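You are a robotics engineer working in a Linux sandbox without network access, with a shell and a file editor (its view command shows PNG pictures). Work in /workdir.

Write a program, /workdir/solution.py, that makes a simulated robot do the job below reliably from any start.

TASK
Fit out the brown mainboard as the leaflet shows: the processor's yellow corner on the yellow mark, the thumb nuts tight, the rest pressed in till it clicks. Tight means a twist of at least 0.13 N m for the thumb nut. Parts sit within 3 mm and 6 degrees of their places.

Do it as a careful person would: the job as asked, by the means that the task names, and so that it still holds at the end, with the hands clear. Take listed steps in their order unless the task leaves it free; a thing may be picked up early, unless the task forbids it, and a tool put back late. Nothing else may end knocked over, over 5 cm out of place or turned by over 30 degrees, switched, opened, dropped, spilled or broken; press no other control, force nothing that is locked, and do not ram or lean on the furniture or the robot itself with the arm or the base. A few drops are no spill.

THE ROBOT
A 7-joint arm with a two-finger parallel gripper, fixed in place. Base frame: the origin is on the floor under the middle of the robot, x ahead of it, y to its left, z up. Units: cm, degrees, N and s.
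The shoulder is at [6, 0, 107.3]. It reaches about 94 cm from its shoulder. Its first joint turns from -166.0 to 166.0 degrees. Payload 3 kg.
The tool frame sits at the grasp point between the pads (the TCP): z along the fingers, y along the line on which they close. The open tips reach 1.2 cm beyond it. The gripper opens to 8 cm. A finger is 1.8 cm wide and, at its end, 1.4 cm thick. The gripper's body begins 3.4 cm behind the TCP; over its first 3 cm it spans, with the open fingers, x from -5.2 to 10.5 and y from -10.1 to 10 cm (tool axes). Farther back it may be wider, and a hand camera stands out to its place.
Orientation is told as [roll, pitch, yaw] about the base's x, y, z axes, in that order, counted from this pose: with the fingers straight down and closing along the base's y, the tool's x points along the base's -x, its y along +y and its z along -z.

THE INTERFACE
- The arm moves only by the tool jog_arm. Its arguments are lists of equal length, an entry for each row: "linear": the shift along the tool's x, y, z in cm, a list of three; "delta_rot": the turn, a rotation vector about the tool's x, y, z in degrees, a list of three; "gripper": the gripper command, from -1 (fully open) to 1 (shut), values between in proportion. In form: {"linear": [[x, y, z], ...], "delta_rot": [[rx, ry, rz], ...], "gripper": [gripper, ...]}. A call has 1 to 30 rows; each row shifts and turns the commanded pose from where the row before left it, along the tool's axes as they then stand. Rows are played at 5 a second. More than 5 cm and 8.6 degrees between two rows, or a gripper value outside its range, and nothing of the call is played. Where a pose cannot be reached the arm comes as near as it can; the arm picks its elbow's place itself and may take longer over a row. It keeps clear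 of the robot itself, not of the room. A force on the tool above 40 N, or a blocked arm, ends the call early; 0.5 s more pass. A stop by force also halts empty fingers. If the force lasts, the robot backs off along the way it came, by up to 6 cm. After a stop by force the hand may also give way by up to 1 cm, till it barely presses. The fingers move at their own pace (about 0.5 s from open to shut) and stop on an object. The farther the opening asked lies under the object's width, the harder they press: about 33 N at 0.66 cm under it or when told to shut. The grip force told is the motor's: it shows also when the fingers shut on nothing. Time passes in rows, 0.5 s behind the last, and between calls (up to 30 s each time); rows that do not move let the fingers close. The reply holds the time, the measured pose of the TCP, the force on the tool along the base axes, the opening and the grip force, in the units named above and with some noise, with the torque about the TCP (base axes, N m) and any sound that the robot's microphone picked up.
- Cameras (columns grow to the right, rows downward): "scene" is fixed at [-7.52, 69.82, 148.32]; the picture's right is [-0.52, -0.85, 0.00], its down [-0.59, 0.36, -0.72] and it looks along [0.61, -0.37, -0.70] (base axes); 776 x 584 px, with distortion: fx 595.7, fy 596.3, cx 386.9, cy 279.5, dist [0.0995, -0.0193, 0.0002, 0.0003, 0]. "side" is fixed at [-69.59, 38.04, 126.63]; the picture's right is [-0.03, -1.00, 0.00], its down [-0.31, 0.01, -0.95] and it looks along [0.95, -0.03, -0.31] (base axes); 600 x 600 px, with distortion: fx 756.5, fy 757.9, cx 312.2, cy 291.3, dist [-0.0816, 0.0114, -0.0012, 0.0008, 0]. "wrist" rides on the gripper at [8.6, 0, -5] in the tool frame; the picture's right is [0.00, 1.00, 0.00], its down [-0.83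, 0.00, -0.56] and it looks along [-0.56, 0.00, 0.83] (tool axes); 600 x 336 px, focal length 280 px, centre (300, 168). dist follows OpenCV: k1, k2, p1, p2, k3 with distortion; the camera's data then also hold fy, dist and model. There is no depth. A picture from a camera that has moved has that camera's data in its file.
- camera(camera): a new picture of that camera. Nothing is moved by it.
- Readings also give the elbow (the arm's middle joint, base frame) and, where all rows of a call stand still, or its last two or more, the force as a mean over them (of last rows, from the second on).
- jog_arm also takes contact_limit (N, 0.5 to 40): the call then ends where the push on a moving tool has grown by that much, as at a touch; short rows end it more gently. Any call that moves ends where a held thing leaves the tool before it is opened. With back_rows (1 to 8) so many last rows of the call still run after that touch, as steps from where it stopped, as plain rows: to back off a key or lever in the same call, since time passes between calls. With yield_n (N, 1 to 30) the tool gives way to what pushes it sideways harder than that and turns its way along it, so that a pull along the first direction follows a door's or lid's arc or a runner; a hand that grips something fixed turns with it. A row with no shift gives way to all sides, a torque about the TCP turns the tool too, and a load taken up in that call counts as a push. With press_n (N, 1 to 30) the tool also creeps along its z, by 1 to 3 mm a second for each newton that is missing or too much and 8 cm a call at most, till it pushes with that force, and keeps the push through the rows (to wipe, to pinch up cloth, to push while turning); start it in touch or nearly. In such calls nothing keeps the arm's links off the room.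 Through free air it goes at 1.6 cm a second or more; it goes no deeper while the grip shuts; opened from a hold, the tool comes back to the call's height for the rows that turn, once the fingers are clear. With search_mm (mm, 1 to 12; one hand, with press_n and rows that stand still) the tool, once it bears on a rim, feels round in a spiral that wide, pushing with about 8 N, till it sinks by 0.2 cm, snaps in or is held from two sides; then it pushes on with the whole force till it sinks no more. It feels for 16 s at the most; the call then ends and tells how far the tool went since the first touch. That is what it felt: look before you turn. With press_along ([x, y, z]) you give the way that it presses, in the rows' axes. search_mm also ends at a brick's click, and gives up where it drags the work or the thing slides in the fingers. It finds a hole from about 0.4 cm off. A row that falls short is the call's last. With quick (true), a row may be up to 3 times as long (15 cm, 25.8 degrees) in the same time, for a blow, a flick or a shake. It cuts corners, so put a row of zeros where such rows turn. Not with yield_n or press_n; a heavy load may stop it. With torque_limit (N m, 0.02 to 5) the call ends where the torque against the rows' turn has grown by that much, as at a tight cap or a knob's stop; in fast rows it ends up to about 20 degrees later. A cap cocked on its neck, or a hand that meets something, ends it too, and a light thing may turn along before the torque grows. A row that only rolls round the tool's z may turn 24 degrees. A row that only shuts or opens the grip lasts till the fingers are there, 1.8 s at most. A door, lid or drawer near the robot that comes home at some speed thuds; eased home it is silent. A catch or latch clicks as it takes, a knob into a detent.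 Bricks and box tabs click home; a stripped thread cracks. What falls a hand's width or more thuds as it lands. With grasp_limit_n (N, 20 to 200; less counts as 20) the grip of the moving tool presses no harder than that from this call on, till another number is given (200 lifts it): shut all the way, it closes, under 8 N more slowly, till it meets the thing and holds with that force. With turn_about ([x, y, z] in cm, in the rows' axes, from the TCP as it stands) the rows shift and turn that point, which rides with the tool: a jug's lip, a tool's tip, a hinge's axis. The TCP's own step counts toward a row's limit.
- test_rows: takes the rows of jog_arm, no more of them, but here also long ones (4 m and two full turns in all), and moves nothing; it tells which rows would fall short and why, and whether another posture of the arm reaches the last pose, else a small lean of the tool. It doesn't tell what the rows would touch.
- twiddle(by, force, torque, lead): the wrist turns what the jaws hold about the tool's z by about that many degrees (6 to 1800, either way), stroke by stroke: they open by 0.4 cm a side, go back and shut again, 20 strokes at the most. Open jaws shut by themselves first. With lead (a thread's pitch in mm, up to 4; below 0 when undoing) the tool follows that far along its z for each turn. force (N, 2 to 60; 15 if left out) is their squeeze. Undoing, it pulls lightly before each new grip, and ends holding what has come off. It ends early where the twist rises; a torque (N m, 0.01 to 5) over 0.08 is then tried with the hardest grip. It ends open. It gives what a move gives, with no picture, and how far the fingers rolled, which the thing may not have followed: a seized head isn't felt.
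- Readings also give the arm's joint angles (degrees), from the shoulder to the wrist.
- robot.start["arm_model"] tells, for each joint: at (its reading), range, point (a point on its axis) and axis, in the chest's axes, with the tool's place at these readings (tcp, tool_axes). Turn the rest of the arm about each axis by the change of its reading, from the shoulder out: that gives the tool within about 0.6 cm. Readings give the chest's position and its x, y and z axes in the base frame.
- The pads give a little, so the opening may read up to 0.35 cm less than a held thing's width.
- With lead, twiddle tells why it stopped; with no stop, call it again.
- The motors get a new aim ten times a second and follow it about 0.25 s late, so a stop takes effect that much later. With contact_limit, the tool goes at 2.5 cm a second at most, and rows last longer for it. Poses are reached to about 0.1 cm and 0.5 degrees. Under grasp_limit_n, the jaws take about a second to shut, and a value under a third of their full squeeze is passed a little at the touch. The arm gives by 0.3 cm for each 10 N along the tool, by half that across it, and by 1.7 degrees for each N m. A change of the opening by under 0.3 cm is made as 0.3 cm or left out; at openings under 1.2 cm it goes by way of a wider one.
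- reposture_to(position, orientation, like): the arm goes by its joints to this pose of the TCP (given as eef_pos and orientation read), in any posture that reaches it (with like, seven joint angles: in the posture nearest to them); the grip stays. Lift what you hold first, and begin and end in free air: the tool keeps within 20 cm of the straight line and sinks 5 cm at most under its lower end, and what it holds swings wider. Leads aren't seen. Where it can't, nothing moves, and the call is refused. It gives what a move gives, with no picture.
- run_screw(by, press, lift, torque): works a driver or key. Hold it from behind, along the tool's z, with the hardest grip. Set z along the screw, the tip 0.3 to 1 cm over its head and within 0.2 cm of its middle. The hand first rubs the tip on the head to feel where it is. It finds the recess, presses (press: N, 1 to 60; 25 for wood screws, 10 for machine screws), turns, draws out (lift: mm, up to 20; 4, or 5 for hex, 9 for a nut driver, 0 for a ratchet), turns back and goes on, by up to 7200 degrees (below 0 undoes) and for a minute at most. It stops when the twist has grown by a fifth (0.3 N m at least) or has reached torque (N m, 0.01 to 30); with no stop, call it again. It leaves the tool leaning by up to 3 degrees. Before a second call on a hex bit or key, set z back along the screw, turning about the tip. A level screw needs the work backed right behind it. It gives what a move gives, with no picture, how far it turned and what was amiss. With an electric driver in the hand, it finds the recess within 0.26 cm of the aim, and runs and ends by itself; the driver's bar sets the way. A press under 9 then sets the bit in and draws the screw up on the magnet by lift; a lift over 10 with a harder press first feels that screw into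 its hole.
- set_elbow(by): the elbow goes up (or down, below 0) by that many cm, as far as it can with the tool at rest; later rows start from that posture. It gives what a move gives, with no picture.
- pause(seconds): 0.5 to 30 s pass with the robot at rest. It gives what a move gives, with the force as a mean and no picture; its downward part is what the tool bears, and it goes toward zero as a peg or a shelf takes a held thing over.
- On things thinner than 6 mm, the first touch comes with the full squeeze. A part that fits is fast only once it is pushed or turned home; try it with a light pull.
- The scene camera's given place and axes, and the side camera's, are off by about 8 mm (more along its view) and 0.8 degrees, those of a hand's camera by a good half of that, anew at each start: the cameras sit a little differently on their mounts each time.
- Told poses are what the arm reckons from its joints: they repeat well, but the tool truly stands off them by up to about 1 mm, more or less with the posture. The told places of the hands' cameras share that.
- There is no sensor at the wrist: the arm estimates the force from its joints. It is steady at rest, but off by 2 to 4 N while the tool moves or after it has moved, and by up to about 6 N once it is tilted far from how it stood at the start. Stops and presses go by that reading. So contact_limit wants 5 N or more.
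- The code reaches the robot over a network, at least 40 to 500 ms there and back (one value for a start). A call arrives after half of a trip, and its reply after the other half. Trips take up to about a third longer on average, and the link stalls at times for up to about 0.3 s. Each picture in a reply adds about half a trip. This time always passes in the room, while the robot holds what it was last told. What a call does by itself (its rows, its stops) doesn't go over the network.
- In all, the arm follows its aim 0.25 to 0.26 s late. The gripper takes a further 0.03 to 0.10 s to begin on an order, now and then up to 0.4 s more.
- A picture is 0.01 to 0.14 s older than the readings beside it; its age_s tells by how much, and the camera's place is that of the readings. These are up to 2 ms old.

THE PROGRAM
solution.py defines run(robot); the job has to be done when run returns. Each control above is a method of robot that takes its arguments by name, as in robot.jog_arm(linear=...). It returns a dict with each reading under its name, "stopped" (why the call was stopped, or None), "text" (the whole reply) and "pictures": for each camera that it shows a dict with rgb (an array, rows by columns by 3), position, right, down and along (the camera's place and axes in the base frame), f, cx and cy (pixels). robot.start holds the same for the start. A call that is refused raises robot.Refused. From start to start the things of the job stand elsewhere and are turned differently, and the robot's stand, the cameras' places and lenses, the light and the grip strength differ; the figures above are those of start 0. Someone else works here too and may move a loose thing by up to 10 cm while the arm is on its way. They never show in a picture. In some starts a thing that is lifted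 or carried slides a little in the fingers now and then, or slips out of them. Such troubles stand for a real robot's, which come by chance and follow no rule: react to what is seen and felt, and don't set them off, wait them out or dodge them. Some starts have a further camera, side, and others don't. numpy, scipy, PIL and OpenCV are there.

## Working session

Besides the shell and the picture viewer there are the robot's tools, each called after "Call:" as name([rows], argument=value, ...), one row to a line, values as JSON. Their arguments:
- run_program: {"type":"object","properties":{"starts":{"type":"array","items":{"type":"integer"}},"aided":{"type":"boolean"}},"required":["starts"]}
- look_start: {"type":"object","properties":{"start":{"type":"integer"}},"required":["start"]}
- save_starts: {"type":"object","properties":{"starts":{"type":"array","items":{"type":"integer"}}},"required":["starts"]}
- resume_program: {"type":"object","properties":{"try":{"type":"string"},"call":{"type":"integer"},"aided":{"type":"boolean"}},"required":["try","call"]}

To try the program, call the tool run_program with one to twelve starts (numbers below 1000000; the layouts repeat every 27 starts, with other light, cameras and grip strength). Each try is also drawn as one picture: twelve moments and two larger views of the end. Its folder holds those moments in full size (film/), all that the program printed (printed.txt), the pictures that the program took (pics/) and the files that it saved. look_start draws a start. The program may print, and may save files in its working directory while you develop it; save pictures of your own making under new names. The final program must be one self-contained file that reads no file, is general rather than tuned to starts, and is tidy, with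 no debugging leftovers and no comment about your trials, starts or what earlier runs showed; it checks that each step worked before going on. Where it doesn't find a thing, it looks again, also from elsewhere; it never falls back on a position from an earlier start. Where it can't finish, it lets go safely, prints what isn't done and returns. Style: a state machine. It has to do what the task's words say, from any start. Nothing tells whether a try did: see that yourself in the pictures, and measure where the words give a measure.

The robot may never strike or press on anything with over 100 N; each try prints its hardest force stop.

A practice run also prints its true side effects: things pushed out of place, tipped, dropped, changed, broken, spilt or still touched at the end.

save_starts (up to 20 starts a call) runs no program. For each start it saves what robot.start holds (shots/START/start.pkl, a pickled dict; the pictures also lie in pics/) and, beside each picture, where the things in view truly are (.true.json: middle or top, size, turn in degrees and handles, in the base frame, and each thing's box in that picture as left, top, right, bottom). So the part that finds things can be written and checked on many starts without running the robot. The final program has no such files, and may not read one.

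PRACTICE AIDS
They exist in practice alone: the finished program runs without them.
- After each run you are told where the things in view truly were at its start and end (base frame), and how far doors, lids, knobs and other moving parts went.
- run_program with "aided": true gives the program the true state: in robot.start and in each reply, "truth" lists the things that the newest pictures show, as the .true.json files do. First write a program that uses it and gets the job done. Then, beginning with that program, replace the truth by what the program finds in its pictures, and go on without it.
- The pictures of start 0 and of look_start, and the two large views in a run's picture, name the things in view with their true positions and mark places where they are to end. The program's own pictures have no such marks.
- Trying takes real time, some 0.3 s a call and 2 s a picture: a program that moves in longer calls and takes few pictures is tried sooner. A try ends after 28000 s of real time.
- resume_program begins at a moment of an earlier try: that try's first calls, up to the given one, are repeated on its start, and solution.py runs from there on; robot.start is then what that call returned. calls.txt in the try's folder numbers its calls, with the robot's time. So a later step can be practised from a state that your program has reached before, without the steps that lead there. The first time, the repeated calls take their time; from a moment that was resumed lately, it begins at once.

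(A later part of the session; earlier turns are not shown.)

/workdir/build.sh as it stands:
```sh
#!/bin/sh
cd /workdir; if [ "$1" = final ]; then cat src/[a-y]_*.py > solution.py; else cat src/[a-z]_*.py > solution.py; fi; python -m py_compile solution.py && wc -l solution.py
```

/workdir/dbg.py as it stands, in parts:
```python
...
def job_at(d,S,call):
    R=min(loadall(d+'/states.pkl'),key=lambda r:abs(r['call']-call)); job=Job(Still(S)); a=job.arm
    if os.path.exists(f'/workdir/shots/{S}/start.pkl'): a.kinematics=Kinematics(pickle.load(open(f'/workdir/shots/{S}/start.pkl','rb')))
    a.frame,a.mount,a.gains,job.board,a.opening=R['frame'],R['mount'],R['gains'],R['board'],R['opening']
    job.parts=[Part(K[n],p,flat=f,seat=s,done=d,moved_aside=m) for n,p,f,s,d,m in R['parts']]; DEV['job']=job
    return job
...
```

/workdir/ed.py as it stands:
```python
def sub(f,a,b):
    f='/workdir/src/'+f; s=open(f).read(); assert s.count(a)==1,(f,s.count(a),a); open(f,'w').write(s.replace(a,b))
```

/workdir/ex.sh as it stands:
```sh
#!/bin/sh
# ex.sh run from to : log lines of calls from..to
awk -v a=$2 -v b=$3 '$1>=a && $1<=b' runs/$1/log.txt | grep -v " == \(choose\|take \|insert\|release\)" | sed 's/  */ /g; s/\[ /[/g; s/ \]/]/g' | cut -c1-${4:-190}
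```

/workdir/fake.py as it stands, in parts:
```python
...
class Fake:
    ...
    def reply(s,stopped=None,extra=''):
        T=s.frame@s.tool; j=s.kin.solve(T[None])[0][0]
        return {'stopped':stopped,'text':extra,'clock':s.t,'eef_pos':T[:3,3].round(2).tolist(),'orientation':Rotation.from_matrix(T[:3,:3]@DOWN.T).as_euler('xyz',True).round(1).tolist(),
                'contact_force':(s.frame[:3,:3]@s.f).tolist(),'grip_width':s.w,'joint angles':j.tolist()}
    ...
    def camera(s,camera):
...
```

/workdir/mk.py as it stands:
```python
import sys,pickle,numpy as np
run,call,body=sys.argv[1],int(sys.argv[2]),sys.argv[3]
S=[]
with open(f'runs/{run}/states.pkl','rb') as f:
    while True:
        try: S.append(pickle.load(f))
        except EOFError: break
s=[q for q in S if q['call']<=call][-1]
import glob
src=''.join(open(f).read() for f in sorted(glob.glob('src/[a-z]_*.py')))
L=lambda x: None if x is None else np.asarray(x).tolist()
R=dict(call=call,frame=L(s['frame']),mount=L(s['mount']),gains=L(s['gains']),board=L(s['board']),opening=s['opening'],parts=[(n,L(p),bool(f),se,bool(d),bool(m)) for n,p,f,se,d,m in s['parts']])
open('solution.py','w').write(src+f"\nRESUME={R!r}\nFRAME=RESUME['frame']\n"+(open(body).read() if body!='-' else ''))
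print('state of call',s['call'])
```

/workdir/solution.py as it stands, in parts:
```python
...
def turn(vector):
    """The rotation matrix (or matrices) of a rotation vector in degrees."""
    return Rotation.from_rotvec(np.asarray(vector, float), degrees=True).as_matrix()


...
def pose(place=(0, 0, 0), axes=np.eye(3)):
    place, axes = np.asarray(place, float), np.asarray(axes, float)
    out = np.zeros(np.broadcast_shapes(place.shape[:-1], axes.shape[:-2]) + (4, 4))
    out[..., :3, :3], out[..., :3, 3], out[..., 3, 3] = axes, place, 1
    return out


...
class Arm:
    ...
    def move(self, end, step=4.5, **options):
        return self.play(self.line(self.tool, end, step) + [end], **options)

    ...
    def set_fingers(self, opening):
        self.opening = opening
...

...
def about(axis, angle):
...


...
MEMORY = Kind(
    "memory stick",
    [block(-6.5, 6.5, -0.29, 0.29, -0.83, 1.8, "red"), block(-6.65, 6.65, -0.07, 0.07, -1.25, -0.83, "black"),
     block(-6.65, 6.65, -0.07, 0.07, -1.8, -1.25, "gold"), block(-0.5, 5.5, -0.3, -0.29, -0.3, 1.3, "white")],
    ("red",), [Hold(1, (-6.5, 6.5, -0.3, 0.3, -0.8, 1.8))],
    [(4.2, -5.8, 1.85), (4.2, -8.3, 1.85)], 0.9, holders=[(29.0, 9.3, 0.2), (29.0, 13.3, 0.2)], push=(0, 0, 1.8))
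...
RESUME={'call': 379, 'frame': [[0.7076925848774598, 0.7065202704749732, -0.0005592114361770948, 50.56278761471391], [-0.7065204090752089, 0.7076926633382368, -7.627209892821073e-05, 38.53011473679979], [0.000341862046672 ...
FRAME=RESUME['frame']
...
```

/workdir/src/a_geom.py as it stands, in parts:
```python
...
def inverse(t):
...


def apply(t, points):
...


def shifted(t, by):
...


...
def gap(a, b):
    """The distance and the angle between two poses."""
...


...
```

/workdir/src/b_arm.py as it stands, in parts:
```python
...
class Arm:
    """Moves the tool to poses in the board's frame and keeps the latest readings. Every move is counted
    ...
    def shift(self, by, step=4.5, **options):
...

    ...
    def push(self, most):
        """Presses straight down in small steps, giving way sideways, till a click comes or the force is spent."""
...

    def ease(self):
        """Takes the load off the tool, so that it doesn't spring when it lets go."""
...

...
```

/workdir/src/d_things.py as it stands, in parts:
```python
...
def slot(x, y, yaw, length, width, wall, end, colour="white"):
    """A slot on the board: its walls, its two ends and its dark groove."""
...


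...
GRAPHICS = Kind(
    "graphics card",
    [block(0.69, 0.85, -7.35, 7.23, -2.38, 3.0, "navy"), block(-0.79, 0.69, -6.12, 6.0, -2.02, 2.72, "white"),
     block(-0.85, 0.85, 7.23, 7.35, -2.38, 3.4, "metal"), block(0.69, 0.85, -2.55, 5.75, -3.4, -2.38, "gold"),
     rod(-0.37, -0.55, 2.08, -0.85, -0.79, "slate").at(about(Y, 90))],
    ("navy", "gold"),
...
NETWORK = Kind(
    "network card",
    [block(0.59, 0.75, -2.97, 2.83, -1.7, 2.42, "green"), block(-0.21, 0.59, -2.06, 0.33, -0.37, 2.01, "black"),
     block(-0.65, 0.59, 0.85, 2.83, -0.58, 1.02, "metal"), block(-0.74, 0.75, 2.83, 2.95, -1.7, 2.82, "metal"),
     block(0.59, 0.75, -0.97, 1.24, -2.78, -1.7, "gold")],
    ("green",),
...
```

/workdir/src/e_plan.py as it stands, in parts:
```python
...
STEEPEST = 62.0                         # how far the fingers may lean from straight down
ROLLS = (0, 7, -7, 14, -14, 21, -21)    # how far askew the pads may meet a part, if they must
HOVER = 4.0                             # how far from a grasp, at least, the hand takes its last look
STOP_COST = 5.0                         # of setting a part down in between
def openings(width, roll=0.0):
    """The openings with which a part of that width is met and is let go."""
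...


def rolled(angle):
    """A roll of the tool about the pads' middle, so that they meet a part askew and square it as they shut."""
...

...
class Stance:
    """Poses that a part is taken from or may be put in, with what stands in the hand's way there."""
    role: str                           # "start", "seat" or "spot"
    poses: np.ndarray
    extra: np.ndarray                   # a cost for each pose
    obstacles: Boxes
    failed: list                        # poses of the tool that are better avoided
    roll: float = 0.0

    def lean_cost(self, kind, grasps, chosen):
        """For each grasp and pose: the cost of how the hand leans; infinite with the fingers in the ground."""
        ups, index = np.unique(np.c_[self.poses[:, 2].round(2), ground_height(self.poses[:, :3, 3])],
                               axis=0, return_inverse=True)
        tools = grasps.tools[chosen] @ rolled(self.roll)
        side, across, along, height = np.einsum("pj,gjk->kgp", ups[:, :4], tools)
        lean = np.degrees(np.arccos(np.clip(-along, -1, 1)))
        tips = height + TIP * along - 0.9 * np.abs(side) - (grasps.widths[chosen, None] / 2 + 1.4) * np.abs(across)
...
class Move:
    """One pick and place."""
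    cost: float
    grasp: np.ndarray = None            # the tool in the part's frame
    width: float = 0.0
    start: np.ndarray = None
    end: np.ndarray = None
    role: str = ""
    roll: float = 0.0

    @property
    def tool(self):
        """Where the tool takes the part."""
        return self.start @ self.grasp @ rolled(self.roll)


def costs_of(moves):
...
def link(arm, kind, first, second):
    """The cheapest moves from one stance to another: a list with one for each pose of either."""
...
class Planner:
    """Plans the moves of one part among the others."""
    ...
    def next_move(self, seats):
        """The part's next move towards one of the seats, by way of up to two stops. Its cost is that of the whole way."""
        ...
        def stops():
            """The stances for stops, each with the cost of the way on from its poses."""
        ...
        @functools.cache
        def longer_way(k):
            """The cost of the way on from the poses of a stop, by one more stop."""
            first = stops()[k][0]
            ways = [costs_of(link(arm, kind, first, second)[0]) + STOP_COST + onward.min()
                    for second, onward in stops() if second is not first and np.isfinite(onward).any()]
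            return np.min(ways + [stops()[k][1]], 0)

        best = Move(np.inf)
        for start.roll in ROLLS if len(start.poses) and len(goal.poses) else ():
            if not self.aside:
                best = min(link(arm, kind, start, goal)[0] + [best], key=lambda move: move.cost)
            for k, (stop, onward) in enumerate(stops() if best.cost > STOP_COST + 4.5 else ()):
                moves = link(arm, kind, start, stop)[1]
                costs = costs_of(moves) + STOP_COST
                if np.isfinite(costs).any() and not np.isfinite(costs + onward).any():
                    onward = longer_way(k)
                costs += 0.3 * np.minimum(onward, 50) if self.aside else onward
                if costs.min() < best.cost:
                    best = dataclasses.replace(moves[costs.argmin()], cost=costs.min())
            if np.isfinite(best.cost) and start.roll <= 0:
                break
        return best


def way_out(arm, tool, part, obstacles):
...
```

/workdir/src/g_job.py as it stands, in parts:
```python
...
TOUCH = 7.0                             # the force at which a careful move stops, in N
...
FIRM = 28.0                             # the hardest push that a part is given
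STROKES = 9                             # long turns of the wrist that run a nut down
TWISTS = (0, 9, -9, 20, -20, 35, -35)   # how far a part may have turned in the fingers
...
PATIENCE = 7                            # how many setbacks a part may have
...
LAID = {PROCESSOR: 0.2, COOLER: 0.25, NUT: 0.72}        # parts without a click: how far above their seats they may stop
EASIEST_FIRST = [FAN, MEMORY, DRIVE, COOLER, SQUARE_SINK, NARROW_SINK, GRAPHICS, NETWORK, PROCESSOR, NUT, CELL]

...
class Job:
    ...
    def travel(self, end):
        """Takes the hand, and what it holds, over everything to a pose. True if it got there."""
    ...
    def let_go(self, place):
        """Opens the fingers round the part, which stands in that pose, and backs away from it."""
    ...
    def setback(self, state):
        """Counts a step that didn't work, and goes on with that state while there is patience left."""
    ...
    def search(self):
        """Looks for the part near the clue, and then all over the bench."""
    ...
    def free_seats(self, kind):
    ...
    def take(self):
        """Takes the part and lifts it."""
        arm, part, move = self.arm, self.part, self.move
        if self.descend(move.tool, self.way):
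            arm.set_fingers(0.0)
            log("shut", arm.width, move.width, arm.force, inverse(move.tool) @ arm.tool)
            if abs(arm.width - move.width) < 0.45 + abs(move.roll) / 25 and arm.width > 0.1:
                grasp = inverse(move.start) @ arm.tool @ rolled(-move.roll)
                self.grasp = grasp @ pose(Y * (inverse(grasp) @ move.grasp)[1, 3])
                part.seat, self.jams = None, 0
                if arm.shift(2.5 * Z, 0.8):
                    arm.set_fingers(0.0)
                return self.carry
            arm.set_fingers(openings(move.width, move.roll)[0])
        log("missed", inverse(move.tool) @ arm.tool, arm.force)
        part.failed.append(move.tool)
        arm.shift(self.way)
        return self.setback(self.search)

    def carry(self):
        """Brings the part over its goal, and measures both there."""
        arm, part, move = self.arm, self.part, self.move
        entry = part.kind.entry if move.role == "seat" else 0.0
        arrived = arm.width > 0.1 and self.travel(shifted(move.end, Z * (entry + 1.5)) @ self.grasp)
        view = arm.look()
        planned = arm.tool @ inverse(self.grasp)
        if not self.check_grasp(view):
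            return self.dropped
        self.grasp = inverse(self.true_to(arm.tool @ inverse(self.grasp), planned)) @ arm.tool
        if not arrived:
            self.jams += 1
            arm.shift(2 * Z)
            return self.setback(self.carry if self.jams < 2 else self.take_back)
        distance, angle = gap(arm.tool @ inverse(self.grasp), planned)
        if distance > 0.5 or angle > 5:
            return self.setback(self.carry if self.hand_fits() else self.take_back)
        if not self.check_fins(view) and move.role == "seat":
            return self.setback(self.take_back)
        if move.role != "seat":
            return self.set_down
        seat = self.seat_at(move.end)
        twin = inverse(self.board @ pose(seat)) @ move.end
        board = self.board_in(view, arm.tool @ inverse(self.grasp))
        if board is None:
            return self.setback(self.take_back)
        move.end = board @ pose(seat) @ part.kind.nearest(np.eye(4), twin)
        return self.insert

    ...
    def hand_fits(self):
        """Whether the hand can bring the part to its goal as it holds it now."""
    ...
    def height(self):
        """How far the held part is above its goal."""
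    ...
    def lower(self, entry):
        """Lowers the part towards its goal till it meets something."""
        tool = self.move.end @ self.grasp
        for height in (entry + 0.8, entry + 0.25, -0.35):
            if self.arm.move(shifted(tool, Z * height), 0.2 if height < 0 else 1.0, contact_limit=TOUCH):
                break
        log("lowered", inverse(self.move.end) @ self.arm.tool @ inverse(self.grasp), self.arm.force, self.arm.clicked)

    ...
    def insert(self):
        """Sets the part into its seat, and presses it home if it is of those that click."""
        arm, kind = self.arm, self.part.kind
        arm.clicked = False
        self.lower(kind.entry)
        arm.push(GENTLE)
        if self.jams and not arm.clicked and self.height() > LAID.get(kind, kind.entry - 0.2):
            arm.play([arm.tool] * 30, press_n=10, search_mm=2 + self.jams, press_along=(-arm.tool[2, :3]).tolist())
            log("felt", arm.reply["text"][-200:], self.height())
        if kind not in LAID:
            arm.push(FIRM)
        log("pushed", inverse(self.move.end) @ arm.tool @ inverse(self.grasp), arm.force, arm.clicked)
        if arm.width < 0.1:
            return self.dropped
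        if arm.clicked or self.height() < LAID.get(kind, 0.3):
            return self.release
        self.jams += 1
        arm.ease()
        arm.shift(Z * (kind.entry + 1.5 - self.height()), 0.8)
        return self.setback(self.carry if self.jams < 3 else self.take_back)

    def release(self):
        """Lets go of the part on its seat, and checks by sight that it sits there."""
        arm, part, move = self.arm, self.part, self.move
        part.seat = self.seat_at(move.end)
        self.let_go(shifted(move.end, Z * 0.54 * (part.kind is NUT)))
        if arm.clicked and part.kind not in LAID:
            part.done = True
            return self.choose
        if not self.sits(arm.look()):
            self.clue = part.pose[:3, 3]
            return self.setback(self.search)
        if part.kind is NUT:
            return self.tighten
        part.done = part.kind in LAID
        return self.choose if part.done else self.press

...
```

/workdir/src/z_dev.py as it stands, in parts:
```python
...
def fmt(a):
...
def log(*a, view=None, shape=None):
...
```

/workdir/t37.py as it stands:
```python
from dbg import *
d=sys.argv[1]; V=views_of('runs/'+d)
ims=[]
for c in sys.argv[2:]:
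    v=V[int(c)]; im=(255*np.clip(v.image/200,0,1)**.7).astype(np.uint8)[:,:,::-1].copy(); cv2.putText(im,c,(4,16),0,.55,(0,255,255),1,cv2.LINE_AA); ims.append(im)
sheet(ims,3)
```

```bash
cd /workdir; sh ex.sh 017_start47 368 440 200 | head -40; python t37.py 017_start47 370 377 395 412
```

```text
368 t933 plan memory stick cost 5.0 roll 0 w 0.6 at [-4.49 0. 1.61] lean 30 yaw 90 -> seat [4.2 -8.3 1.8] lean 30 yaw 90
368 t933 == approach memory stick
370 t939 #78 hover [sup 0.94 col 0.88 m 1.92 flat at [29. 9.3 0.2] up [0. -0. 1.]] d [-0.05 0.02 0.01]r[-0. 0. -0.1]
370 t939 hover2 [sup 0.94 col 0.44 m 2.15 flat at [29. 9.3 0.2] up [0. -0. 1.]] d [-0. 0.01 -0.02]r[-0.2 -0.1 -0.1]
374 t949 shut 0.54 0.60 [0.28 -0.85 -0.4] [0.07 0. -0.03]r[-0.2 0. 0.2]
375 t951 == carry memory stick
377 t955 #79 in hand [sup 0.95 n 84 at [4.24 -8.25 4.15]] d [-0. 0.07 -0.]r[-0. 0. 0.] 0 0.95 0.47
377 t955 #80 board [sup 0.80 n 321 at [0.11 0.03 0.02]] d [0.11 0.03 0.02]r[0. -0. -0.1] 0.80 0.80
380 t960 lowered [-0.15 0.13 1.08]r[0.3 -0.2 0.1] [1.91 0.64 2.6] False
386 t968 !! stopped in row 2: the force on the tool passed its limit at 40 N (the readings are from after the stop); the commanded pose is now the measured one
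393 t976 pushed [-0.17 0.25 0.94]r[0.6 -0.2 0.1] [0.85 -2.54 30.2] False
398 t983 == carry memory stick
400 t984 #81 in hand [sup 0.82 n 82 at [4.3 -8.33 4.22]] d [-0.03 -0.06 -0.06]r[0. -0. -0.2] 0 0.82 0.47
400 t984 #82 board [sup 0.78 n 367 at [0.05 0.02 0.07]] d [0.05 0.02 0.07]r[0. -0. -0.2] 0.78 0.79
403 t989 lowered [-0.19 0.06 0.96]r[-0.1 0. 0.1] [-1.56 0.85 2.6] False
407 t1005 !! stopped in row 30: it sank and bears again, or is held from two sides; the commanded pose is now the measured one
407 t1005 felt 1.0, 0.0, 0.0], [0.0, 1.0, 0.0], [0.0, 0.0, 1.0]] | stops so far: 1, the hardest at 40 N | stopped in row 30: it sank and bears again, or is held from two sides; the commanded pose is n
413 t1012 pushed [-0.27 -0.12 0.89]r[1. -0.2 -0.1] [0.78 -2.61 28.6] False
417 t1018 == carry memory stick
419 t1019 #83 in hand [sup 0.66 n 84 at [4.2 -8.25 4.37]] d [0.01 0. 0.04]r[-0. -0. -0.3] 0 0.66 0.47
419 t1019 #84 board [sup 0.77 n 392 at [0.08 -0.09 -0.02]] d [0.08 -0.09 -0.02]r[-0. -0. -0.2] 0.77 0.80
422 t1024 lowered [-0.02 0.1 1.03]r[0. 0.3 0.2] [0.71 -0.71 2.4] False
423 t1025 !! stopped in row 2: the force on the tool passed its limit at 40 N (the readings are from after the stop); the commanded pose is now the measured one
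425 t1044 felt went since the first touch: [0.04, 0.1, -0.01] | chest position: [-0.0, -0.01, 107.28] | chest axes: [[1.0, 0.0, 0.0001], [0.0, 1.0, 0.0001], [-0.0001, -0.0001, 1.0]] | stops so far: 2,
431 t1051 pushed [-0.25 0.41 0.97]r[0.6 0.2 1.6] [1.28 -2.12 29.2] False
435 t1056 == take_back memory stick
435 t1056 == carry memory stick
436 t1060 !! stopped in row 15: the held thing left the tool; the commanded pose is now the measured one
436 t1060 travel failed False stopped in row 15: the held thing left the tool; the commanded pose is now the measured one [24.53 9.29 3.38]r[173.7 0.2 46.7] [24.45 9.42 3.52]r[173.7 0.3 47.] [16.1, 75
437 t1060 == dropped memory stick
437 t1060 == search memory stickTraceback (most recent call last):
  File "/workdir/t37.py", line 5, in <module>
    v=V[int(c)]; im=(255*np.clip(v.image/200,0,1)**.7).astype(np.uint8)[:,:,::-1].copy(); cv2.putText(im,c,(4,16),0,.55,(0,255,255),1,cv2.LINE_AA); ims.append(im)
      ~^^^^^^^^
KeyError: 395
```

```bash
cd /workdir; cat > x2.py <<'E'

def run(robot):
    arm=Arm(robot); arm.opening=0.0
    arm.frame=np.array(FRAME); arm.mount=np.array(RESUME['mount'])
    np.set_printoptions(suppress=True,precision=2,linewidth=200)
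    print('shoulder',arm.shoulder, arm.reply['joint angles'])
    def truth():
        r=robot.camera(camera='wrist')
        for t in r.get('truth',[]):
            if 'memory' in t['name']: print('  truth',apply(inverse(arm.frame),t['centre']),t.get('yaw'),t.get('tilt'),t.get('foot_top_z'))
    print(fmt(arm.tool),arm.force); truth()
    robot.camera(camera='scene')
    arm.ease()
    for dx in (0.15,0.15,0.15,0.15,0.15):
        arm.shift(np.array([dx,0,-0.1])); print(fmt(arm.tool),arm.force,arm.clicked)
    truth()
E
python mk.py 017_start47 380 x2.py
```

```text
state of call 368
```

Call:
resume_program(try="017_start47", call=380, aided=true)

```text
start 47: the program ran to its end; ended at 968 s after 8 calls; force stops 0; side effects: mb ram0 is still touched; picture: runs/022_start47/film.png
truly, at the start (base frame, cm): processor middle [67.2, 15.6, 74.4], turned -45.0 degrees; finned cooler middle [76.4, 19.8, 75.0], turned -45.0 degrees; thumb nut middle [79.9, 6.6, 75.3], turned -135.0 degrees; thumb nut middle [70.3, 5.8, 75.3], turned -10.0 degrees; thumb nut middle [75.4, 4.9, 75.3], turned -124.0 degrees; thumb nut middle [75.7, -1.3, 75.3], turned -32.0 degrees; orange fan middle [85.0, 14.1, 74.1], turned -32.0 degrees; memory stick middle [88.2, 21.1, 75.2], turned -45.0 degrees; memory stick middle [91.1, 23.9, 75.2], turned -45.0 degrees; graphics card middle [47.4, 49.9, 76.8], turned -45.0 degrees; network card middle [32.8, 43.7, 74.1], turned 168.0 degrees; blue drive middle [35.9, 63.1, 74.0], turned -179.0 degrees; square heat sink middle [41.7, 51.9, 74.1], turned -168.0 degrees; narrow heat sink middle [25.8, 53.0, 74.4], turned -81.0 degrees; coin cell middle [37.8, 44.2, 74.4], turned -45.0 degrees; brown mainboard middle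 [61.2, 35.0, 75.7], turned -45.0 degrees
truly, at the end (base frame, cm): processor middle [66.3, 32.9, 75.4], turned -45.0 degrees; finned cooler middle [66.4, 33.0, 77.2], turned -45.0 degrees; thumb nut middle [71.9, 32.9, 78.0], turned 157.0 degrees; thumb nut middle [66.4, 38.4, 78.0], turned -9.0 degrees; thumb nut middle [66.3, 27.4, 78.0], turned -114.0 degrees; thumb nut middle [60.8, 32.9, 78.0], turned -54.0 degrees; orange fan middle [66.4, 33.0, 78.9], turned -45.0 degrees; memory stick middle [58.3, 26.2, 77.1], turned -45.0 degrees; memory stick middle [91.1, 23.9, 75.1], turned -45.0 degrees; graphics card middle [47.4, 50.1, 76.7], turned -45.0 degrees; network card middle [32.9, 43.8, 74.0], turned 166.0 degrees; blue drive middle [61.7, 38.7, 75.5], turned -45.0 degrees; square heat sink middle [50.0, 36.1, 75.6], turned 135.0 degrees; narrow heat sink middle [70.6, 28.7, 75.9], turned 135.0 degrees; coin cell middle [52.6, 32.5, 75.9], turned -45.0 degrees; brown mainboard middle [61.3, 34.9, 75.6], turned -45.0 degrees
shoulder [-14.16 -63.81  32.25] [18.4, 33.2, 18.0, 118.6, -65.4, 44.0, -46.7]
[-0.28 -8.31  4.6 ]r[-173.5    0.5  -46.8] [1.91 0.64 2.6 ]
  truth [ 4.18 -8.39  2.05] -46.0 3 [74.9, 79.3]
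  truth [29.05 13.27  0.15] -45.0 0 [73.4, 77.0]
[-0.25 -8.34  4.64]r[-173.9    0.5  -46.1] [-2.83 -0.43  6.8 ] False
[-0.24 -8.32  4.62]r[-173.8    0.4  -45.9] [-4.17  0.07  7.  ] False
[-0.24 -8.3   4.55]r[-173.9    0.3  -45.8] [-7.56 -0.64  8.6 ] False
[-0.22 -8.25  4.5 ]r[-174.     0.2  -45.6] [-9.26 -0.5  10.  ] False
[-0.2  -8.25  4.5 ]r[-173.9    0.2  -45.9] [-10.32  -0.43  11.2 ] False
  truth [ 4.25 -8.31  2.05] -45.0 4 [74.9, 79.3]
  truth [29.05 13.27  0.05] -45.0 0 [73.3, 76.9]
```

```bash
cd /workdir; python - <<'E'
import glob,re,collections
R=collections.defaultdict(list)
for f in sorted(glob.glob('runs/01[567]_*/log.txt')):
    cur=None; low=None
    for l in open(f,errors='ignore'):
        m=re.match(r'\d+ t\d+ +== (\w+) (.*)',l)
        if m: cur=(m[1],m[2].strip())
        m=re.search(r'(lowered|pushed) \[([^\]]*)\]r\[([^\]]*)\] \[([^\]]*)\] (\w+)',l)
        if m and cur[0]=='insert':
            v=[float(x) for x in m[2].split()]
            if m[1]=='lowered': low=(v,m[5])
            else: R[cur[1]].append((f.split('start')[1].split('/')[0],low,v,m[5],float(m[4].split()[2])))
for k,rows in R.items():
    print(k,len(rows))
    if k in('memory stick',):
        print('  '+' | '.join(f"{s}:{lo[0][0]:+.2f},{lo[0][1]:+.2f},{lo[0][2]:.2f}>{v[2]:.2f}{'C' if c=='True' else '!'}" for s,lo,v,c,F in rows))
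    else:
        print('  lowered z',' '.join(f"{z:.2f}" for z in sorted(lo[0][2] for s,lo,v,c,F in rows)[::3]),' bad:',' | '.join(f"{s}:{lo[0][0]:+.2f},{lo[0][1]:+.2f},{lo[0][2]:.2f}>{v[2]:.2f}{c[0]}" for s,lo,v,c,F in rows if (c!='True' and k not in('processor','finned cooler','thumb nut')) or v[2]>{'thumb nut':.72}.get(k,.25)))
E
```

```text
processor 33
  lowered z -0.01 0.04 0.06 0.07 0.10 0.11 0.12 0.13 0.14 0.15 0.23  bad: 9:-0.03,-0.01,0.33>0.31F
square heat sink 30
  lowered z 0.02 0.07 0.07 0.08 0.08 0.10 0.11 0.14 0.16 0.17  bad: 47:-0.00,+0.02,0.16>-0.12F
narrow heat sink 33
  lowered z -0.01 0.06 0.08 0.11 0.12 0.13 0.15 0.20 0.24 0.33 0.36  bad: 0:+0.02,+0.07,0.15>-0.64F | 0:+0.02,-0.08,0.38>-0.17F | 0:+0.06,-0.06,0.30>-0.29F | 0:-0.01,+0.00,0.36>-0.10F | 0:+0.02,+0.04,0.37>-0.16F | 0:+0.01,-0.11,0.24>-0.41F | 0:-0.00,-0.05,0.34>-0.11F
coin cell 26
  lowered z -0.63 -0.57 -0.55 -0.40 -0.38 -0.36 -0.31 -0.27 0.07  bad: 
blue drive 33
  lowered z -0.07 0.02 0.04 0.05 0.06 0.07 0.08 0.09 0.10 0.15 0.23  bad: 37:-0.05,+0.04,0.09>-0.14F | 43:-0.06,-0.02,0.15>-0.02F | 43:-0.00,-0.03,0.08>-0.14F | 43:-0.06,-0.05,0.10>-0.16F | 43:-0.10,-0.01,0.02>-0.36F | 43:-0.03,-0.09,0.07>-0.18F | 43:-0.06,-0.02,0.06>-0.21F | 43:-0.07,-0.02,0.12>-0.22F | 43:-0.00,+0.02,0.10>-0.13F
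finned cooler 25
  lowered z -0.07 -0.03 -0.02 -0.02 -0.01 -0.00 0.01 0.02 0.05  bad: 
thumb nut 101
  lowered z 0.40 0.43 0.45 0.47 0.47 0.48 0.49 0.49 0.49 0.49 0.50 0.50 0.50 0.50 0.51 0.51 0.52 0.52 0.52 0.52 0.52 0.52 0.53 0.53 0.53 0.54 0.54 0.55 0.56 0.56 0.58 0.68 0.77 0.87  bad: 14:-0.03,-0.02,0.85>0.85F | 5:-0.02,-0.04,0.87>0.87F
orange fan 24
  lowered z -0.10 0.11 0.13 0.14 0.15 0.15 0.17 0.18  bad: 
memory stick 49
  12:-0.00,+0.06,0.46>-0.25C | 12:-0.00,+0.09,0.51>-0.19C | 14:+0.11,+0.03,0.90>-0.13C | 14:+0.10,+0.07,0.56>-0.08C | 3:+0.03,+0.04,0.46>-0.09C | 3:+0.00,+0.11,0.35>-0.25C | 5:+0.00,-0.02,0.76>-0.17C | 5:+0.02,+0.06,0.61>-0.10C | 9:+0.10,+0.08,0.57>-0.22C | 9:-0.01,+0.06,0.64>0.07! | 29:+0.06,+0.04,0.46>-0.06C | 29:+0.03,+0.05,0.55>-0.23C | 34:-0.02,+0.07,0.70>-0.11C | 34:-0.00,+0.02,0.58>-0.39! | 39:+0.07,+0.04,0.56>-0.13C | 39:+0.07,+0.04,1.39>0.47C | 40:+0.05,-0.01,0.61>-0.02C | 40:-0.05,+0.07,0.47>-0.29! | 42:+0.03,+0.05,0.64>-0.10C | 42:+0.06,+0.03,0.55>-0.09C | 49:+0.02,+0.05,0.41>-0.22C | 49:+0.06,+0.03,0.47>-0.14C | 51:+0.02,+0.01,0.42>-0.19C | 51:+0.03,-0.04,0.83>-0.55! | 53:+0.02,+0.03,0.45>-0.22C | 53:+0.01,+0.02,0.41>-0.26C | 31:+0.10,+0.08,0.57>-0.11C | 31:+0.08,-0.01,0.56>-0.07C | 33:+0.03,+0.03,0.60>-0.14C | 33:+0.02,+0.06,0.49>-0.13C | 35:+0.01,+0.12,0.53>-0.13C | 35:+0.02,+0.05,0.47>-0.21C | 37:+0.10,+0.02,0.82>-0.14C | 37:+0.07,-0.01,0.52>-0.12C | 38:+0.04,+0.02,0.55>-0.11C | 38:+0.05,+0.00,0.45>-0.17C | 46:+0.03,+0.05,0.44>-0.14C | 46:+0.02,+0.04,0.60>-0.07C | 47:-0.15,+0.13,1.08>0.94! | 47:-0.19,+0.06,0.96>0.89! | 47:-0.02,+0.10,1.03>0.97! | 48:+0.02,+0.08,0.57>-0.14C | 48:-0.02,+0.02,0.80>-0.26! | 50:+0.05,+0.08,0.87>-0.12C | 50:+0.03,+0.04,0.53>-0.09C | 52:+0.02,+0.01,0.64>-0.13C | 72:+0.00,+0.08,0.60>-0.10C | 72:-0.07,+0.10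,0.37>-0.12! | 72:+0.04,+0.14,0.42>-0.22C
graphics card 23
  lowered z -0.04 0.04 0.05 0.07 0.09 0.12 0.58 0.64  bad: 42:-0.04,-0.01,0.12>-0.41F | 51:-0.01,+0.00,0.65>0.23F
network card 20
  lowered z -0.15 -0.11 -0.06 -0.02 -0.01 0.01 0.11  bad: 
```

```bash
cd /workdir; cp -r src src_v17; cat ed.py; grep -n "roll" src/e_plan.py src/g_job.py src/z_dev.py fake.py | grep -v "rolls" | cut -c1-170
```

```text
def sub(f,a,b):
    f='/workdir/src/'+f; s=open(f).read(); assert s.count(a)==1,(f,s.count(a),a); open(f,'w').write(s.replace(a,b))
src/e_plan.py:13:def openings(width, roll=0.0):
src/e_plan.py:15:    return min(max(width + 1.0 + abs(roll) / 25, 1.6), FULL_OPENING), min(max(width + 0.6, 1.3), FULL_OPENING)
src/e_plan.py:18:def rolled(angle):
src/e_plan.py:19:    """A roll of the tool about the pads' middle, so that they meet a part askew and square it as they shut."""
src/e_plan.py:96:    roll: float = 0.0
src/e_plan.py:102:        tools = grasps.tools[chosen] @ rolled(self.roll)
src/e_plan.py:110:        return cost[:, index.ravel()] + self.extra + abs(self.roll) / 3
src/e_plan.py:117:            tools = self.poses[p] @ grasps.tools[chosen[g]] @ rolled(self.roll)
src/e_plan.py:118:            fingers = finger_boxes(width, openings(width, self.roll)[self.role != "start"])
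src/e_plan.py:142:    roll: float = 0.0
src/e_plan.py:147:        return self.start @ self.grasp @ rolled(self.roll)
src/e_plan.py:189:                                          first.poses[a], second.poses[b], second.role, first.roll)
src/e_plan.py:273:        for start.roll in ROLLS if len(start.poses) and len(goal.poses) else ():
src/e_plan.py:284:            if np.isfinite(best.cost) and start.roll <= 0:
src/g_job.py:162:            down, slack = -retreat(tool) @ tool[:3, :3], [0.3, 0.08, 0.3, 0.5 + abs(self.move.roll), 6, 0.5]
src/g_job.py:329:        arm.opening = openings(move.width, move.roll)[0]
src/g_job.py:365:            if abs(arm.width - move.width) < 0.45 + abs(move.roll) / 25 and arm.width > 0.1:
src/g_job.py:366:                grasp = inverse(move.start) @ arm.tool @ rolled(-move.roll)
src/g_job.py:372:            arm.set_fingers(openings(move.width, move.roll)[0])
src/z_dev.py:13:        return f"cost {a.cost:.1f} roll {a.roll} w {a.width:.1f} at {a.grasp[:3,3]} {f(a.tool)} -> {a.role} {a.end[:3,3].round(1)} {f(a.end@a.grasp)}"
```

```bash
cd /workdir; python - <<'E'
from ed import sub
sub('e_plan.py','''ROLLS = (0, 7, -7, 14, -14, 21, -21)    # how far askew the pads may meet a part, if they must
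''','''SKEWS = [[(0, 0)]] + [[(a, b), (-a, -b)] for a, b in ((7, 0), (14, 0), (21, 0), (0, 7), (0, 14), (0, 21))]
''')
sub('e_plan.py','''def openings(width, roll=0.0):''','''def openings(width, skew=(0, 0)):''')
sub('e_plan.py','''abs(roll) / 25, 1.6)''','''np.hypot(*skew) / 25, 1.6)''')
sub('e_plan.py','''def rolled(angle):
    """A roll of the tool about the pads' middle, so that they meet a part askew and square it as they shut."""
    return pose(0.5 * Z) @ about(X, angle) @ pose(-0.5 * Z)
''','''def askew(tools, twist, roll):
    """The tool twisted about the vertical or rolled about its x, in the pads' middle. Where they can't meet a part
    squarely they meet it so, and square it as they shut."""
    middles = tools @ pose(0.5 * Z)
    return pose(middles[..., :3, 3], turn(Z * twist) @ middles[..., :3, :3] @ turn(X * roll)) @ pose(-0.5 * Z)
''')
sub('e_plan.py','''    failed: list                        # poses of the tool that are better avoided
    roll: float = 0.0
''','''    failed: list                        # poses of the tool that are better avoided
    skew: tuple = (0, 0)
''')
sub('e_plan.py','grasps.tools[chosen] @ rolled(self.roll)','askew(grasps.tools[chosen], 0, self.skew[1])')
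sub('e_plan.py','self.extra + abs(self.roll) / 3','self.extra + np.abs(self.skew) @ [0.15, 0.35]')
sub('e_plan.py','self.poses[p] @ grasps.tools[chosen[g]] @ rolled(self.roll)','askew(self.poses[p] @ grasps.tools[chosen[g]], *self.skew)')
sub('e_plan.py','openings(width, self.roll)','openings(width, self.skew)')
sub('e_plan.py','''    role: str = ""
    roll: float = 0.0
''','''    role: str = ""
    skew: tuple = (0, 0)
''')
sub('e_plan.py','self.start @ self.grasp @ rolled(self.roll)','askew(self.start @ self.grasp, *self.skew)')
sub('e_plan.py','first.roll)','first.skew)')
sub('e_plan.py','''        best = Move(np.inf)
        for start.roll in ROLLS if len(start.poses) and len(goal.poses) else ():
            if not self.aside:
                best = min(link(arm, kind, start, goal)[0] + [best], key=lambda move: move.cost)
            for k, (stop, onward) in enumerate(stops() if best.cost > STOP_COST + 4.5 else ()):
                moves = link(arm, kind, start, stop)[1]
                costs = costs_of(moves) + STOP_COST
                if np.isfinite(costs).any() and not np.isfinite(costs + onward).any():
                    onward = longer_way(k)
                costs += 0.3 * np.minimum(onward, 50) if self.aside else onward
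                if costs.min() < best.cost:
                    best = dataclasses.replace(moves[costs.argmin()], cost=costs.min())
            if np.isfinite(best.cost) and start.roll <= 0:
                break
        return best
''','''        best = Move(np.inf)
        for skews in SKEWS if len(start.poses) and len(goal.poses) else ():
            for start.skew in skews:
                if not self.aside:
                    best = min(link(arm, kind, start, goal)[0] + [best], key=lambda move: move.cost)
                for k, (stop, onward) in enumerate(stops() if best.cost > STOP_COST + 4.5 else ()):
                    moves = link(arm, kind, start, stop)[1]
                    costs = costs_of(moves) + STOP_COST
                    if np.isfinite(costs).any() and not np.isfinite(costs + onward).any():
                        onward = longer_way(k)
                    costs += 0.3 * np.minimum(onward, 50) if self.aside else onward
                    if costs.min() < best.cost:
                        best = dataclasses.replace(moves[costs.argmin()], cost=costs.min())
            if np.isfinite(best.cost):
                break
        return best
''')
sub('g_job.py','[0.3, 0.08, 0.3, 0.5 + abs(self.move.roll), 6, 0.5]','[0.3, 0.08, 0.3, 0.5 + np.hypot(*self.move.skew), 6, 0.5]')
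sub('g_job.py','arm.opening = openings(move.width, move.roll)[0]','arm.opening = openings(move.width, move.skew)[0]')
sub('g_job.py','0.45 + abs(move.roll) / 25','0.45 + np.hypot(*move.skew) / 25')
sub('g_job.py','inverse(move.start) @ arm.tool @ rolled(-move.roll)','inverse(move.start) @ askew(arm.tool, *np.negative(move.skew))')
sub('g_job.py','arm.set_fingers(openings(move.width, move.roll)[0])','arm.set_fingers(openings(move.width, move.skew)[0])')
sub('z_dev.py','roll {a.roll}','skew {a.skew}')
E
./build.sh; grep -n "def job_at" -A14 dbg.py; cat > t40.py <<'E'
from dbg import *
import solution as s
for d,S,call in (('017_start47',20,368),('017_start52',25,314),('017_start72',18,325),('016_start51',24,457),('016_start40',13,325)):
    j=job_at('runs/'+d,S,call)
    mem=sorted([p for p in j.parts if p.kind is s.MEMORY],key=lambda p:p.pose[1,3])
    print(d,j.arm.shoulder)
    for k,p in enumerate(mem):
        j.part=p
        for sk in [(0,0),(-7,0),(7,0),(14,0),(21,0),(28,0)]:
            s.SKEWS[:]=[[sk]]
            m=s.Planner(j.arm,p,j.others,j.board).next_move(j.free_seats(p.kind))
            if np.isfinite(m.cost): print('  ',k,fmt(m))
        p.seat=s.MEMORY.seats[0]; p.pose=j.board@s.pose(p.seat); p.done=True
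E
OMP_NUM_THREADS=1 python t40.py
```

```text
2120 solution.py
14:def job_at(d,S,call):
15-    R=min(loadall(d+'/states.pkl'),key=lambda r:abs(r['call']-call)); job=Job(Still(S)); a=job.arm
16-    if os.path.exists(f'/workdir/shots/{S}/start.pkl'): a.kinematics=Kinematics(pickle.load(open(f'/workdir/shots/{S}/start.pkl','rb')))
17-    a.frame,a.mount,a.gains,job.board,a.opening=R['frame'],R['mount'],R['gains'],R['board'],R['opening']
18-    job.parts=[Part(K[n],p,flat=f,seat=s,done=d,moved_aside=m) for n,p,f,s,d,m in R['parts']]; DEV['job']=job
19-    return job
20-def put(arm,T):
21-    T=arm.frame@T; j=arm.kinematics.solve(T[None])[0][0]
22-    arm.reply=dict(arm.reply,**{'eef_pos':T[:3,3].tolist(),'orientation':Rotation.from_matrix(T[:3,:3]@DOWN.T).as_euler('xyz',True).tolist(),'joint angles':j.tolist()})
23-def views_of(d):
24-    R=loadall(d+'/states.pkl')[0]; out={}; import glob,json
25-    files=[(np.array(json.load(open(f))['position']),int(os.path.basename(f).split('_')[0]),f[:-4]+'png') for f in sorted(glob.glob(d+'/pics/*_wrist.json'))]
26-    for c in loadall(d+'/cams.pkl'):
27-        f=min(files,key=lambda k:np.linalg.norm(k[0]-c['position'])+.001*abs(k[1]-c['call']))[2]
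28-        c=dict(c,rgb=cv2.imread(f)[:,:,::-1]); C=inverse(R['frame'])@told_pose(c); tool=C@inverse(CAMERA_MOUNT)
017_start47 [-14.16 -63.81  32.27]
017_start52 [ -9.22 -63.82  32.26]
017_start72 [-19.27 -58.79  32.22]
016_start51 [ -9.25 -63.69  32.24]
016_start40 [  0.93 -63.76  32.31]
```

```bash
cd /workdir; head -13 dbg.py | cut -c1-200; sed -i '/^import solution/d; s/\bs\.//g' t40.py; OMP_NUM_THREADS=1 python t40.py
```

```text
"""helpers: load a job from a states.pkl entry"""
import sys,os,pickle
exec(compile(open('/workdir/solution.py').read(),'solution.py','exec'))
K={k.name:k for k in KINDS}
def loadall(f):
    out=[]
    with open(f,'rb') as g:
        while True:
            try: out.append(pickle.load(g))
            except EOFError: return out
class Still:
    class Refused(Exception): pass
    def __init__(s,S): s.start=pickle.load(open(f'/workdir/shots/{S%27}/start.pkl','rb'))
017_start47 [-14.16 -63.81  32.27]
   0 cost 5.0 skew (0, 0) w 0.6 at [-4.49  0.    1.61] lean 30 yaw 90 -> seat [ 4.2 -8.3  1.8] lean 30 yaw 90
   0 cost 9.1 skew (-7, 0) w 0.6 at [-6.08  0.    2.15] lean 30 yaw 83 -> seat [ 4.2 -8.3  1.8] lean 30 yaw 90
   0 cost 4.8 skew (7, 0) w 0.6 at [-3.2  0.   1.6] lean 30 yaw 97 -> seat [ 4.2 -8.3  1.8] lean 30 yaw 90
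   0 cost 5.1 skew (14, 0) w 0.6 at [-1.97  0.    1.69] lean 30 yaw 104 -> seat [ 4.2 -8.3  1.8] lean 30 yaw 90
   0 cost 5.8 skew (21, 0) w 0.6 at [-2.87  0.    1.43] lean 23 yaw 111 -> seat [ 4.2 -8.3  1.8] lean 23 yaw 90
   0 cost 6.4 skew (28, 0) w 0.6 at [-1.71  0.    1.63] lean 23 yaw 118 -> seat [ 4.2 -8.3  1.8] lean 23 yaw 90
   1 cost 13.3 skew (14, 0) w 0.6 at [-5.59  0.    2.57] lean 38 yaw 104 -> seat [ 4.2 -8.3  1.8] lean 38 yaw 90
   1 cost 11.2 skew (21, 0) w 0.6 at [-5.22  0.    2.1 ] lean 38 yaw 111 -> seat [ 4.2 -8.3  1.8] lean 38 yaw 90
   1 cost 10.7 skew (28, 0) w 0.6 at [-3.82  0.    2.01] lean 38 yaw 118 -> seat [ 4.2 -8.3  1.8] lean 38 yaw 90
017_start52 [ -9.22 -63.82  32.26]
   0 cost 2.7 skew (0, 0) w 0.6 at [-2.87  0.    1.43] lean 23 yaw 90 -> seat [ 4.2 -8.3  1.8] lean 23 yaw 90
   0 cost 4.7 skew (-7, 0) w 0.6 at [-4.21  0.    1.67] lean 23 yaw 83 -> seat [ 4.2 -8.3  1.8] lean 23 yaw 90
   0 cost 3.1 skew (7, 0) w 0.6 at [-1.71  0.    1.63] lean 23 yaw 97 -> seat [ 4.2 -8.3  1.8] lean 23 yaw 90
   0 cost 3.8 skew (14, 0) w 0.6 at [-0.46  0.    1.61] lean 23 yaw 104 -> seat [ 4.2 -8.3  1.8] lean 23 yaw 90
   0 cost 4.6 skew (21, 0) w 0.6 at [-1.52  0.    1.65] lean 15 yaw 111 -> seat [ 4.2 -8.3  1.8] lean 15 yaw 90
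   0 cost 5.4 skew (28, 0) w 0.6 at [-0.3   0.    1.63] lean 15 yaw 118 -> seat [ 4.2 -8.3  1.8] lean 15 yaw 90
   1 cost 10.4 skew (7, 0) w 0.6 at [-5.22  0.    2.1 ] lean 37 yaw 97 -> seat [ 4.2 -8.3  1.8] lean 38 yaw 90
   1 cost 8.3 skew (14, 0) w 0.6 at [-4.67  0.    1.92] lean 30 yaw 104 -> seat [ 4.2 -8.3  1.8] lean 30 yaw 90
   1 cost 8.1 skew (21, 0) w 0.6 at [-3.38  0.    1.91] lean 30 yaw 111 -> seat [ 4.2 -8.3  1.8] lean 30 yaw 90
   1 cost 8.4 skew (28, 0) w 0.6 at [-2.09  0.    1.89] lean 30 yaw 118 -> seat [ 4.2 -8.3  1.8] lean 30 yaw 90
017_start72 [-19.27 -58.79  32.22]
   0 cost 2.5 skew (0, 0) w 0.6 at [-2.87  0.    1.43] lean 23 yaw 90 -> seat [ 4.4 -8.3  1.8] lean 23 yaw 90
   0 cost 4.2 skew (-7, 0) w 0.6 at [-4.21  0.    1.67] lean 23 yaw 83 -> seat [ 4.4 -8.3  1.8] lean 23 yaw 90
   0 cost 3.2 skew (7, 0) w 0.6 at [-1.71  0.    1.63] lean 23 yaw 97 -> seat [ 4.4 -8.3  1.8] lean 23 yaw 90
   0 cost 4.0 skew (14, 0) w 0.6 at [-0.46  0.    1.61] lean 23 yaw 104 -> seat [ 4.4 -8.3  1.8] lean 23 yaw 90
   0 cost 4.9 skew (21, 0) w 0.6 at [-0.46  0.    1.61] lean 23 yaw 111 -> seat [ 4.4 -8.3  1.8] lean 23 yaw 90
   0 cost 6.0 skew (28, 0) w 0.6 at [-1.52  0.    1.65] lean 15 yaw 118 -> seat [ 4.4 -8.3  1.8] lean 15 yaw 90
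   1 cost 8.4 skew (0, 0) w 0.6 at [-6.08  0.    2.15] lean 30 yaw 90 -> seat [ 4.4 -8.3  1.8] lean 30 yaw 90
   1 cost 7.2 skew (7, 0) w 0.6 at [-4.67  0.    1.92] lean 30 yaw 97 -> seat [ 4.4 -8.3  1.8] lean 30 yaw 90
   1 cost 7.3 skew (14, 0) w 0.6 at [-3.38  0.    1.91] lean 30 yaw 104 -> seat [ 4.4 -8.3  1.8] lean 30 yaw 90
   1 cost 7.7 skew (21, 0) w 0.6 at [-3.38  0.    1.91] lean 30 yaw 111 -> seat [ 4.4 -8.3  1.8] lean 30 yaw 90
   1 cost 8.3 skew (28, 0) w 0.6 at [-2.09  0.    1.89] lean 30 yaw 118 -> seat [ 4.4 -8.3  1.8] lean 30 yaw 90
016_start51 [ -9.25 -63.69  32.24]
   0 cost 2.5 skew (0, 0) w 0.6 at [-1.71  0.    1.63] lean 23 yaw 90 -> seat [ 4.2 -8.3  1.8] lean 23 yaw 90
   0 cost 4.5 skew (-7, 0) w 0.6 at [-4.21  0.    1.67] lean 23 yaw 83 -> seat [ 4.2 -8.3  1.8] lean 23 yaw 90
   0 cost 3.0 skew (7, 0) w 0.6 at [-1.71  0.    1.63] lean 23 yaw 97 -> seat [ 4.2 -8.3  1.8] lean 23 yaw 90
   0 cost 3.8 skew (14, 0) w 0.6 at [-0.46  0.    1.61] lean 23 yaw 104 -> seat [ 4.2 -8.3  1.8] lean 23 yaw 90
   0 cost 4.5 skew (21, 0) w 0.6 at [-0.3   0.    1.63] lean 15 yaw 111 -> seat [ 4.2 -8.3  1.8] lean 15 yaw 90
   0 cost 5.3 skew (28, 0) w 0.6 at [-0.3   0.    1.63] lean 15 yaw 118 -> seat [ 4.2 -8.3  1.8] lean 15 yaw 90
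   1 cost 10.1 skew (7, 0) w 0.6 at [-6.14  0.    2.25] lean 30 yaw 97 -> seat [ 4.2 -8.3  1.8] lean 30 yaw 90
   1 cost 8.3 skew (14, 0) w 0.6 at [-4.67  0.    1.92] lean 30 yaw 104 -> seat [ 4.2 -8.3  1.8] lean 30 yaw 90
   1 cost 8.0 skew (21, 0) w 0.6 at [-3.38  0.    1.91] lean 30 yaw 111 -> seat [ 4.2 -8.3  1.8] lean 30 yaw 90
   1 cost 8.3 skew (28, 0) w 0.6 at [-2.09  0.    1.89] lean 30 yaw 118 -> seat [ 4.2 -8.3  1.8] lean 30 yaw 90
016_start40 [  0.93 -63.76  32.31]
   0 cost 0.4 skew (0, 0) w 0.6 at [-0.09  0.    1.18] lean 8 yaw 90 -> seat [ 4.2 -8.3  1.8] lean 8 yaw 90
   0 cost 1.4 skew (-7, 0) w 0.6 at [-0.09  0.    1.18] lean 8 yaw 83 -> seat [ 4.2 -8.3  1.8] lean 8 yaw 90
   0 cost 1.4 skew (7, 0) w 0.6 at [-0.09  0.    1.18] lean 8 yaw 97 -> seat [ 4.2 -8.3  1.8] lean 8 yaw 90
   0 cost 2.5 skew (14, 0) w 0.6 at [-0.09  0.    1.18] lean 8 yaw 104 -> seat [ 4.2 -8.3  1.8] lean 8 yaw 90
   0 cost 3.6 skew (21, 0) w 0.6 at [-0.09  0.    1.18] lean 8 yaw 111 -> seat [ 4.2 -8.3  1.8] lean 8 yaw 90
   0 cost 4.6 skew (28, 0) w 0.6 at [-0.09  0.    1.18] lean 8 yaw 118 -> seat [ 4.2 -8.3  1.8] lean 8 yaw 90
   1 cost 4.3 skew (0, 0) w 0.6 at [-4.21  0.    1.67] lean 23 yaw 90 -> seat [ 4.2 -8.3  1.8] lean 23 yaw 90
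   1 cost 8.0 skew (-7, 0) w 0.6 at [-5.27  0.    2.13] lean 15 yaw 83 -> seat [ 4.2 -8.3  1.8] lean 15 yaw 90
   1 cost 4.1 skew (7, 0) w 0.6 at [-1.76  0.    1.74] lean 23 yaw 97 -> seat [ 4.2 -8.3  1.8] lean 23 yaw 90
   1 cost 4.4 skew (14, 0) w 0.6 at [-0.5   0.    1.72] lean 23 yaw 104 -> seat [ 4.2 -8.3  1.8] lean 23 yaw 90
   1 cost 5.1 skew (21, 0) w 0.6 at [-0.3   0.    1.63] lean 15 yaw 111 -> seat [ 4.2 -8.3  1.8] lean 15 yaw 90
   1 cost 5.8 skew (28, 0) w 0.6 at [-0.3   0.    1.63] lean 15 yaw 118 -> seat [ 4.2 -8.3  1.8] lean 15 yaw 90
```

```bash
cd /workdir; python - <<'E'
from ed import sub
sub('e_plan.py','''            if np.isfinite(best.cost):
                break
        return best
''','''            if best.cost < (6.0 if best.role == "seat" else np.inf):
                break
        return best
''')
sub('g_job.py','''        for height in (entry + 0.8, entry + 0.25, -0.35):
            if self.arm.move(shifted(tool, Z * height), 0.2 if height < 0 else 1.0, contact_limit=TOUCH):
                break
''','''        for height in (entry + 0.8, entry + 0.4, entry + 0.15, entry - 0.15, -0.35):
            if self.arm.move(shifted(tool, Z * height), 0.2 if height < entry else 1.0, contact_limit=TOUCH):
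                break
''')
sub('g_job.py','''        if kind not in LAID:
            arm.push(FIRM)
        log("pushed"''','''        if kind not in LAID:
            arm.push(FIRM)
        for offset in NUDGES if kind in SLOTTED else ():
            if not arm.clicked and self.height() > kind.entry - 0.3 and arm.width > 0.1:
                self.nudge(self.move.end[:3, :3] @ SLOTTED[kind] * offset)
        log("pushed"''')
sub('g_job.py','''    def release(self):''','''    def nudge(self, offset):
        """Pushes again a little off the aim, as for a part of which one end has caught on its slot."""
        arm = self.arm
        arm.ease()
        aim = shifted(self.move.end @ self.grasp, offset + Z * (self.height() + 0.25))
        for _ in range(2):
            arm.move(aim, 0.15, contact_limit=TOUCH + 3)
        log("nudged", offset, inverse(self.move.end) @ arm.tool @ inverse(self.grasp), arm.force)
        arm.push(FIRM)

    def release(self):''')
sub('g_job.py','''EASIEST_FIRST =''','''SLOTTED = {MEMORY: X, GRAPHICS: Y, NETWORK: Y}          # cards, and the way that their slots run
NUDGES = (0.25, -0.25, 0.5, -0.5)                       # how far along its slot a card that sticks is tried
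EASIEST_FIRST =''')
sub('g_job.py','''        if distance > 0.5 or angle > 5:
            return self.setback(self.carry if self.hand_fits() else self.take_back)
''','''        if distance > 0.5 or angle > 5:
            if self.hand_fits():
                return self.setback(self.carry)
            if part.kind.rests:
                return self.setback(self.take_back)
            self.grasp = move.grasp     # its slot will turn it back in the fingers
''')
sub('g_job.py','''                if arm.shift(2.5 * Z, 0.8):
                    arm.set_fingers(0.0)
                return self.carry
''','''                return self.lift
''')
sub('g_job.py','''    def carry(self):''','''    def lift(self):
        """Lifts the part, unless it is stuck fast."""
        arm, part, move = self.arm, self.part, self.move
        top = shifted(arm.tool, 2.5 * Z)
        for _ in range(3):
            if not arm.move(top, 0.3, contact_limit=PULL) or arm.width < 0.1:
                break
        log("lifted", inverse(top) @ arm.tool, arm.force, arm.width)
        if arm.width < 0.1:
            return self.dropped
        if gap(arm.tool, top)[0] < 1.5:
            return self.carry
        self.let_go(move.start)
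        part.failed.append(move.tool)
        part.setbacks += PATIENCE // 2
        return self.setback(self.search)

    def carry(self):''')
sub('g_job.py','''STROKES = 9 ''','''PULL = 22.0                             # the hardest pull
STROKES = 9 ''')
sub('g_job.py','''        arrived = arm.width > 0.1 and self.travel(''','''        arrived = self.travel(''')
E
python mk.py 017_start47 368 -
```

```text
state of call 368
```

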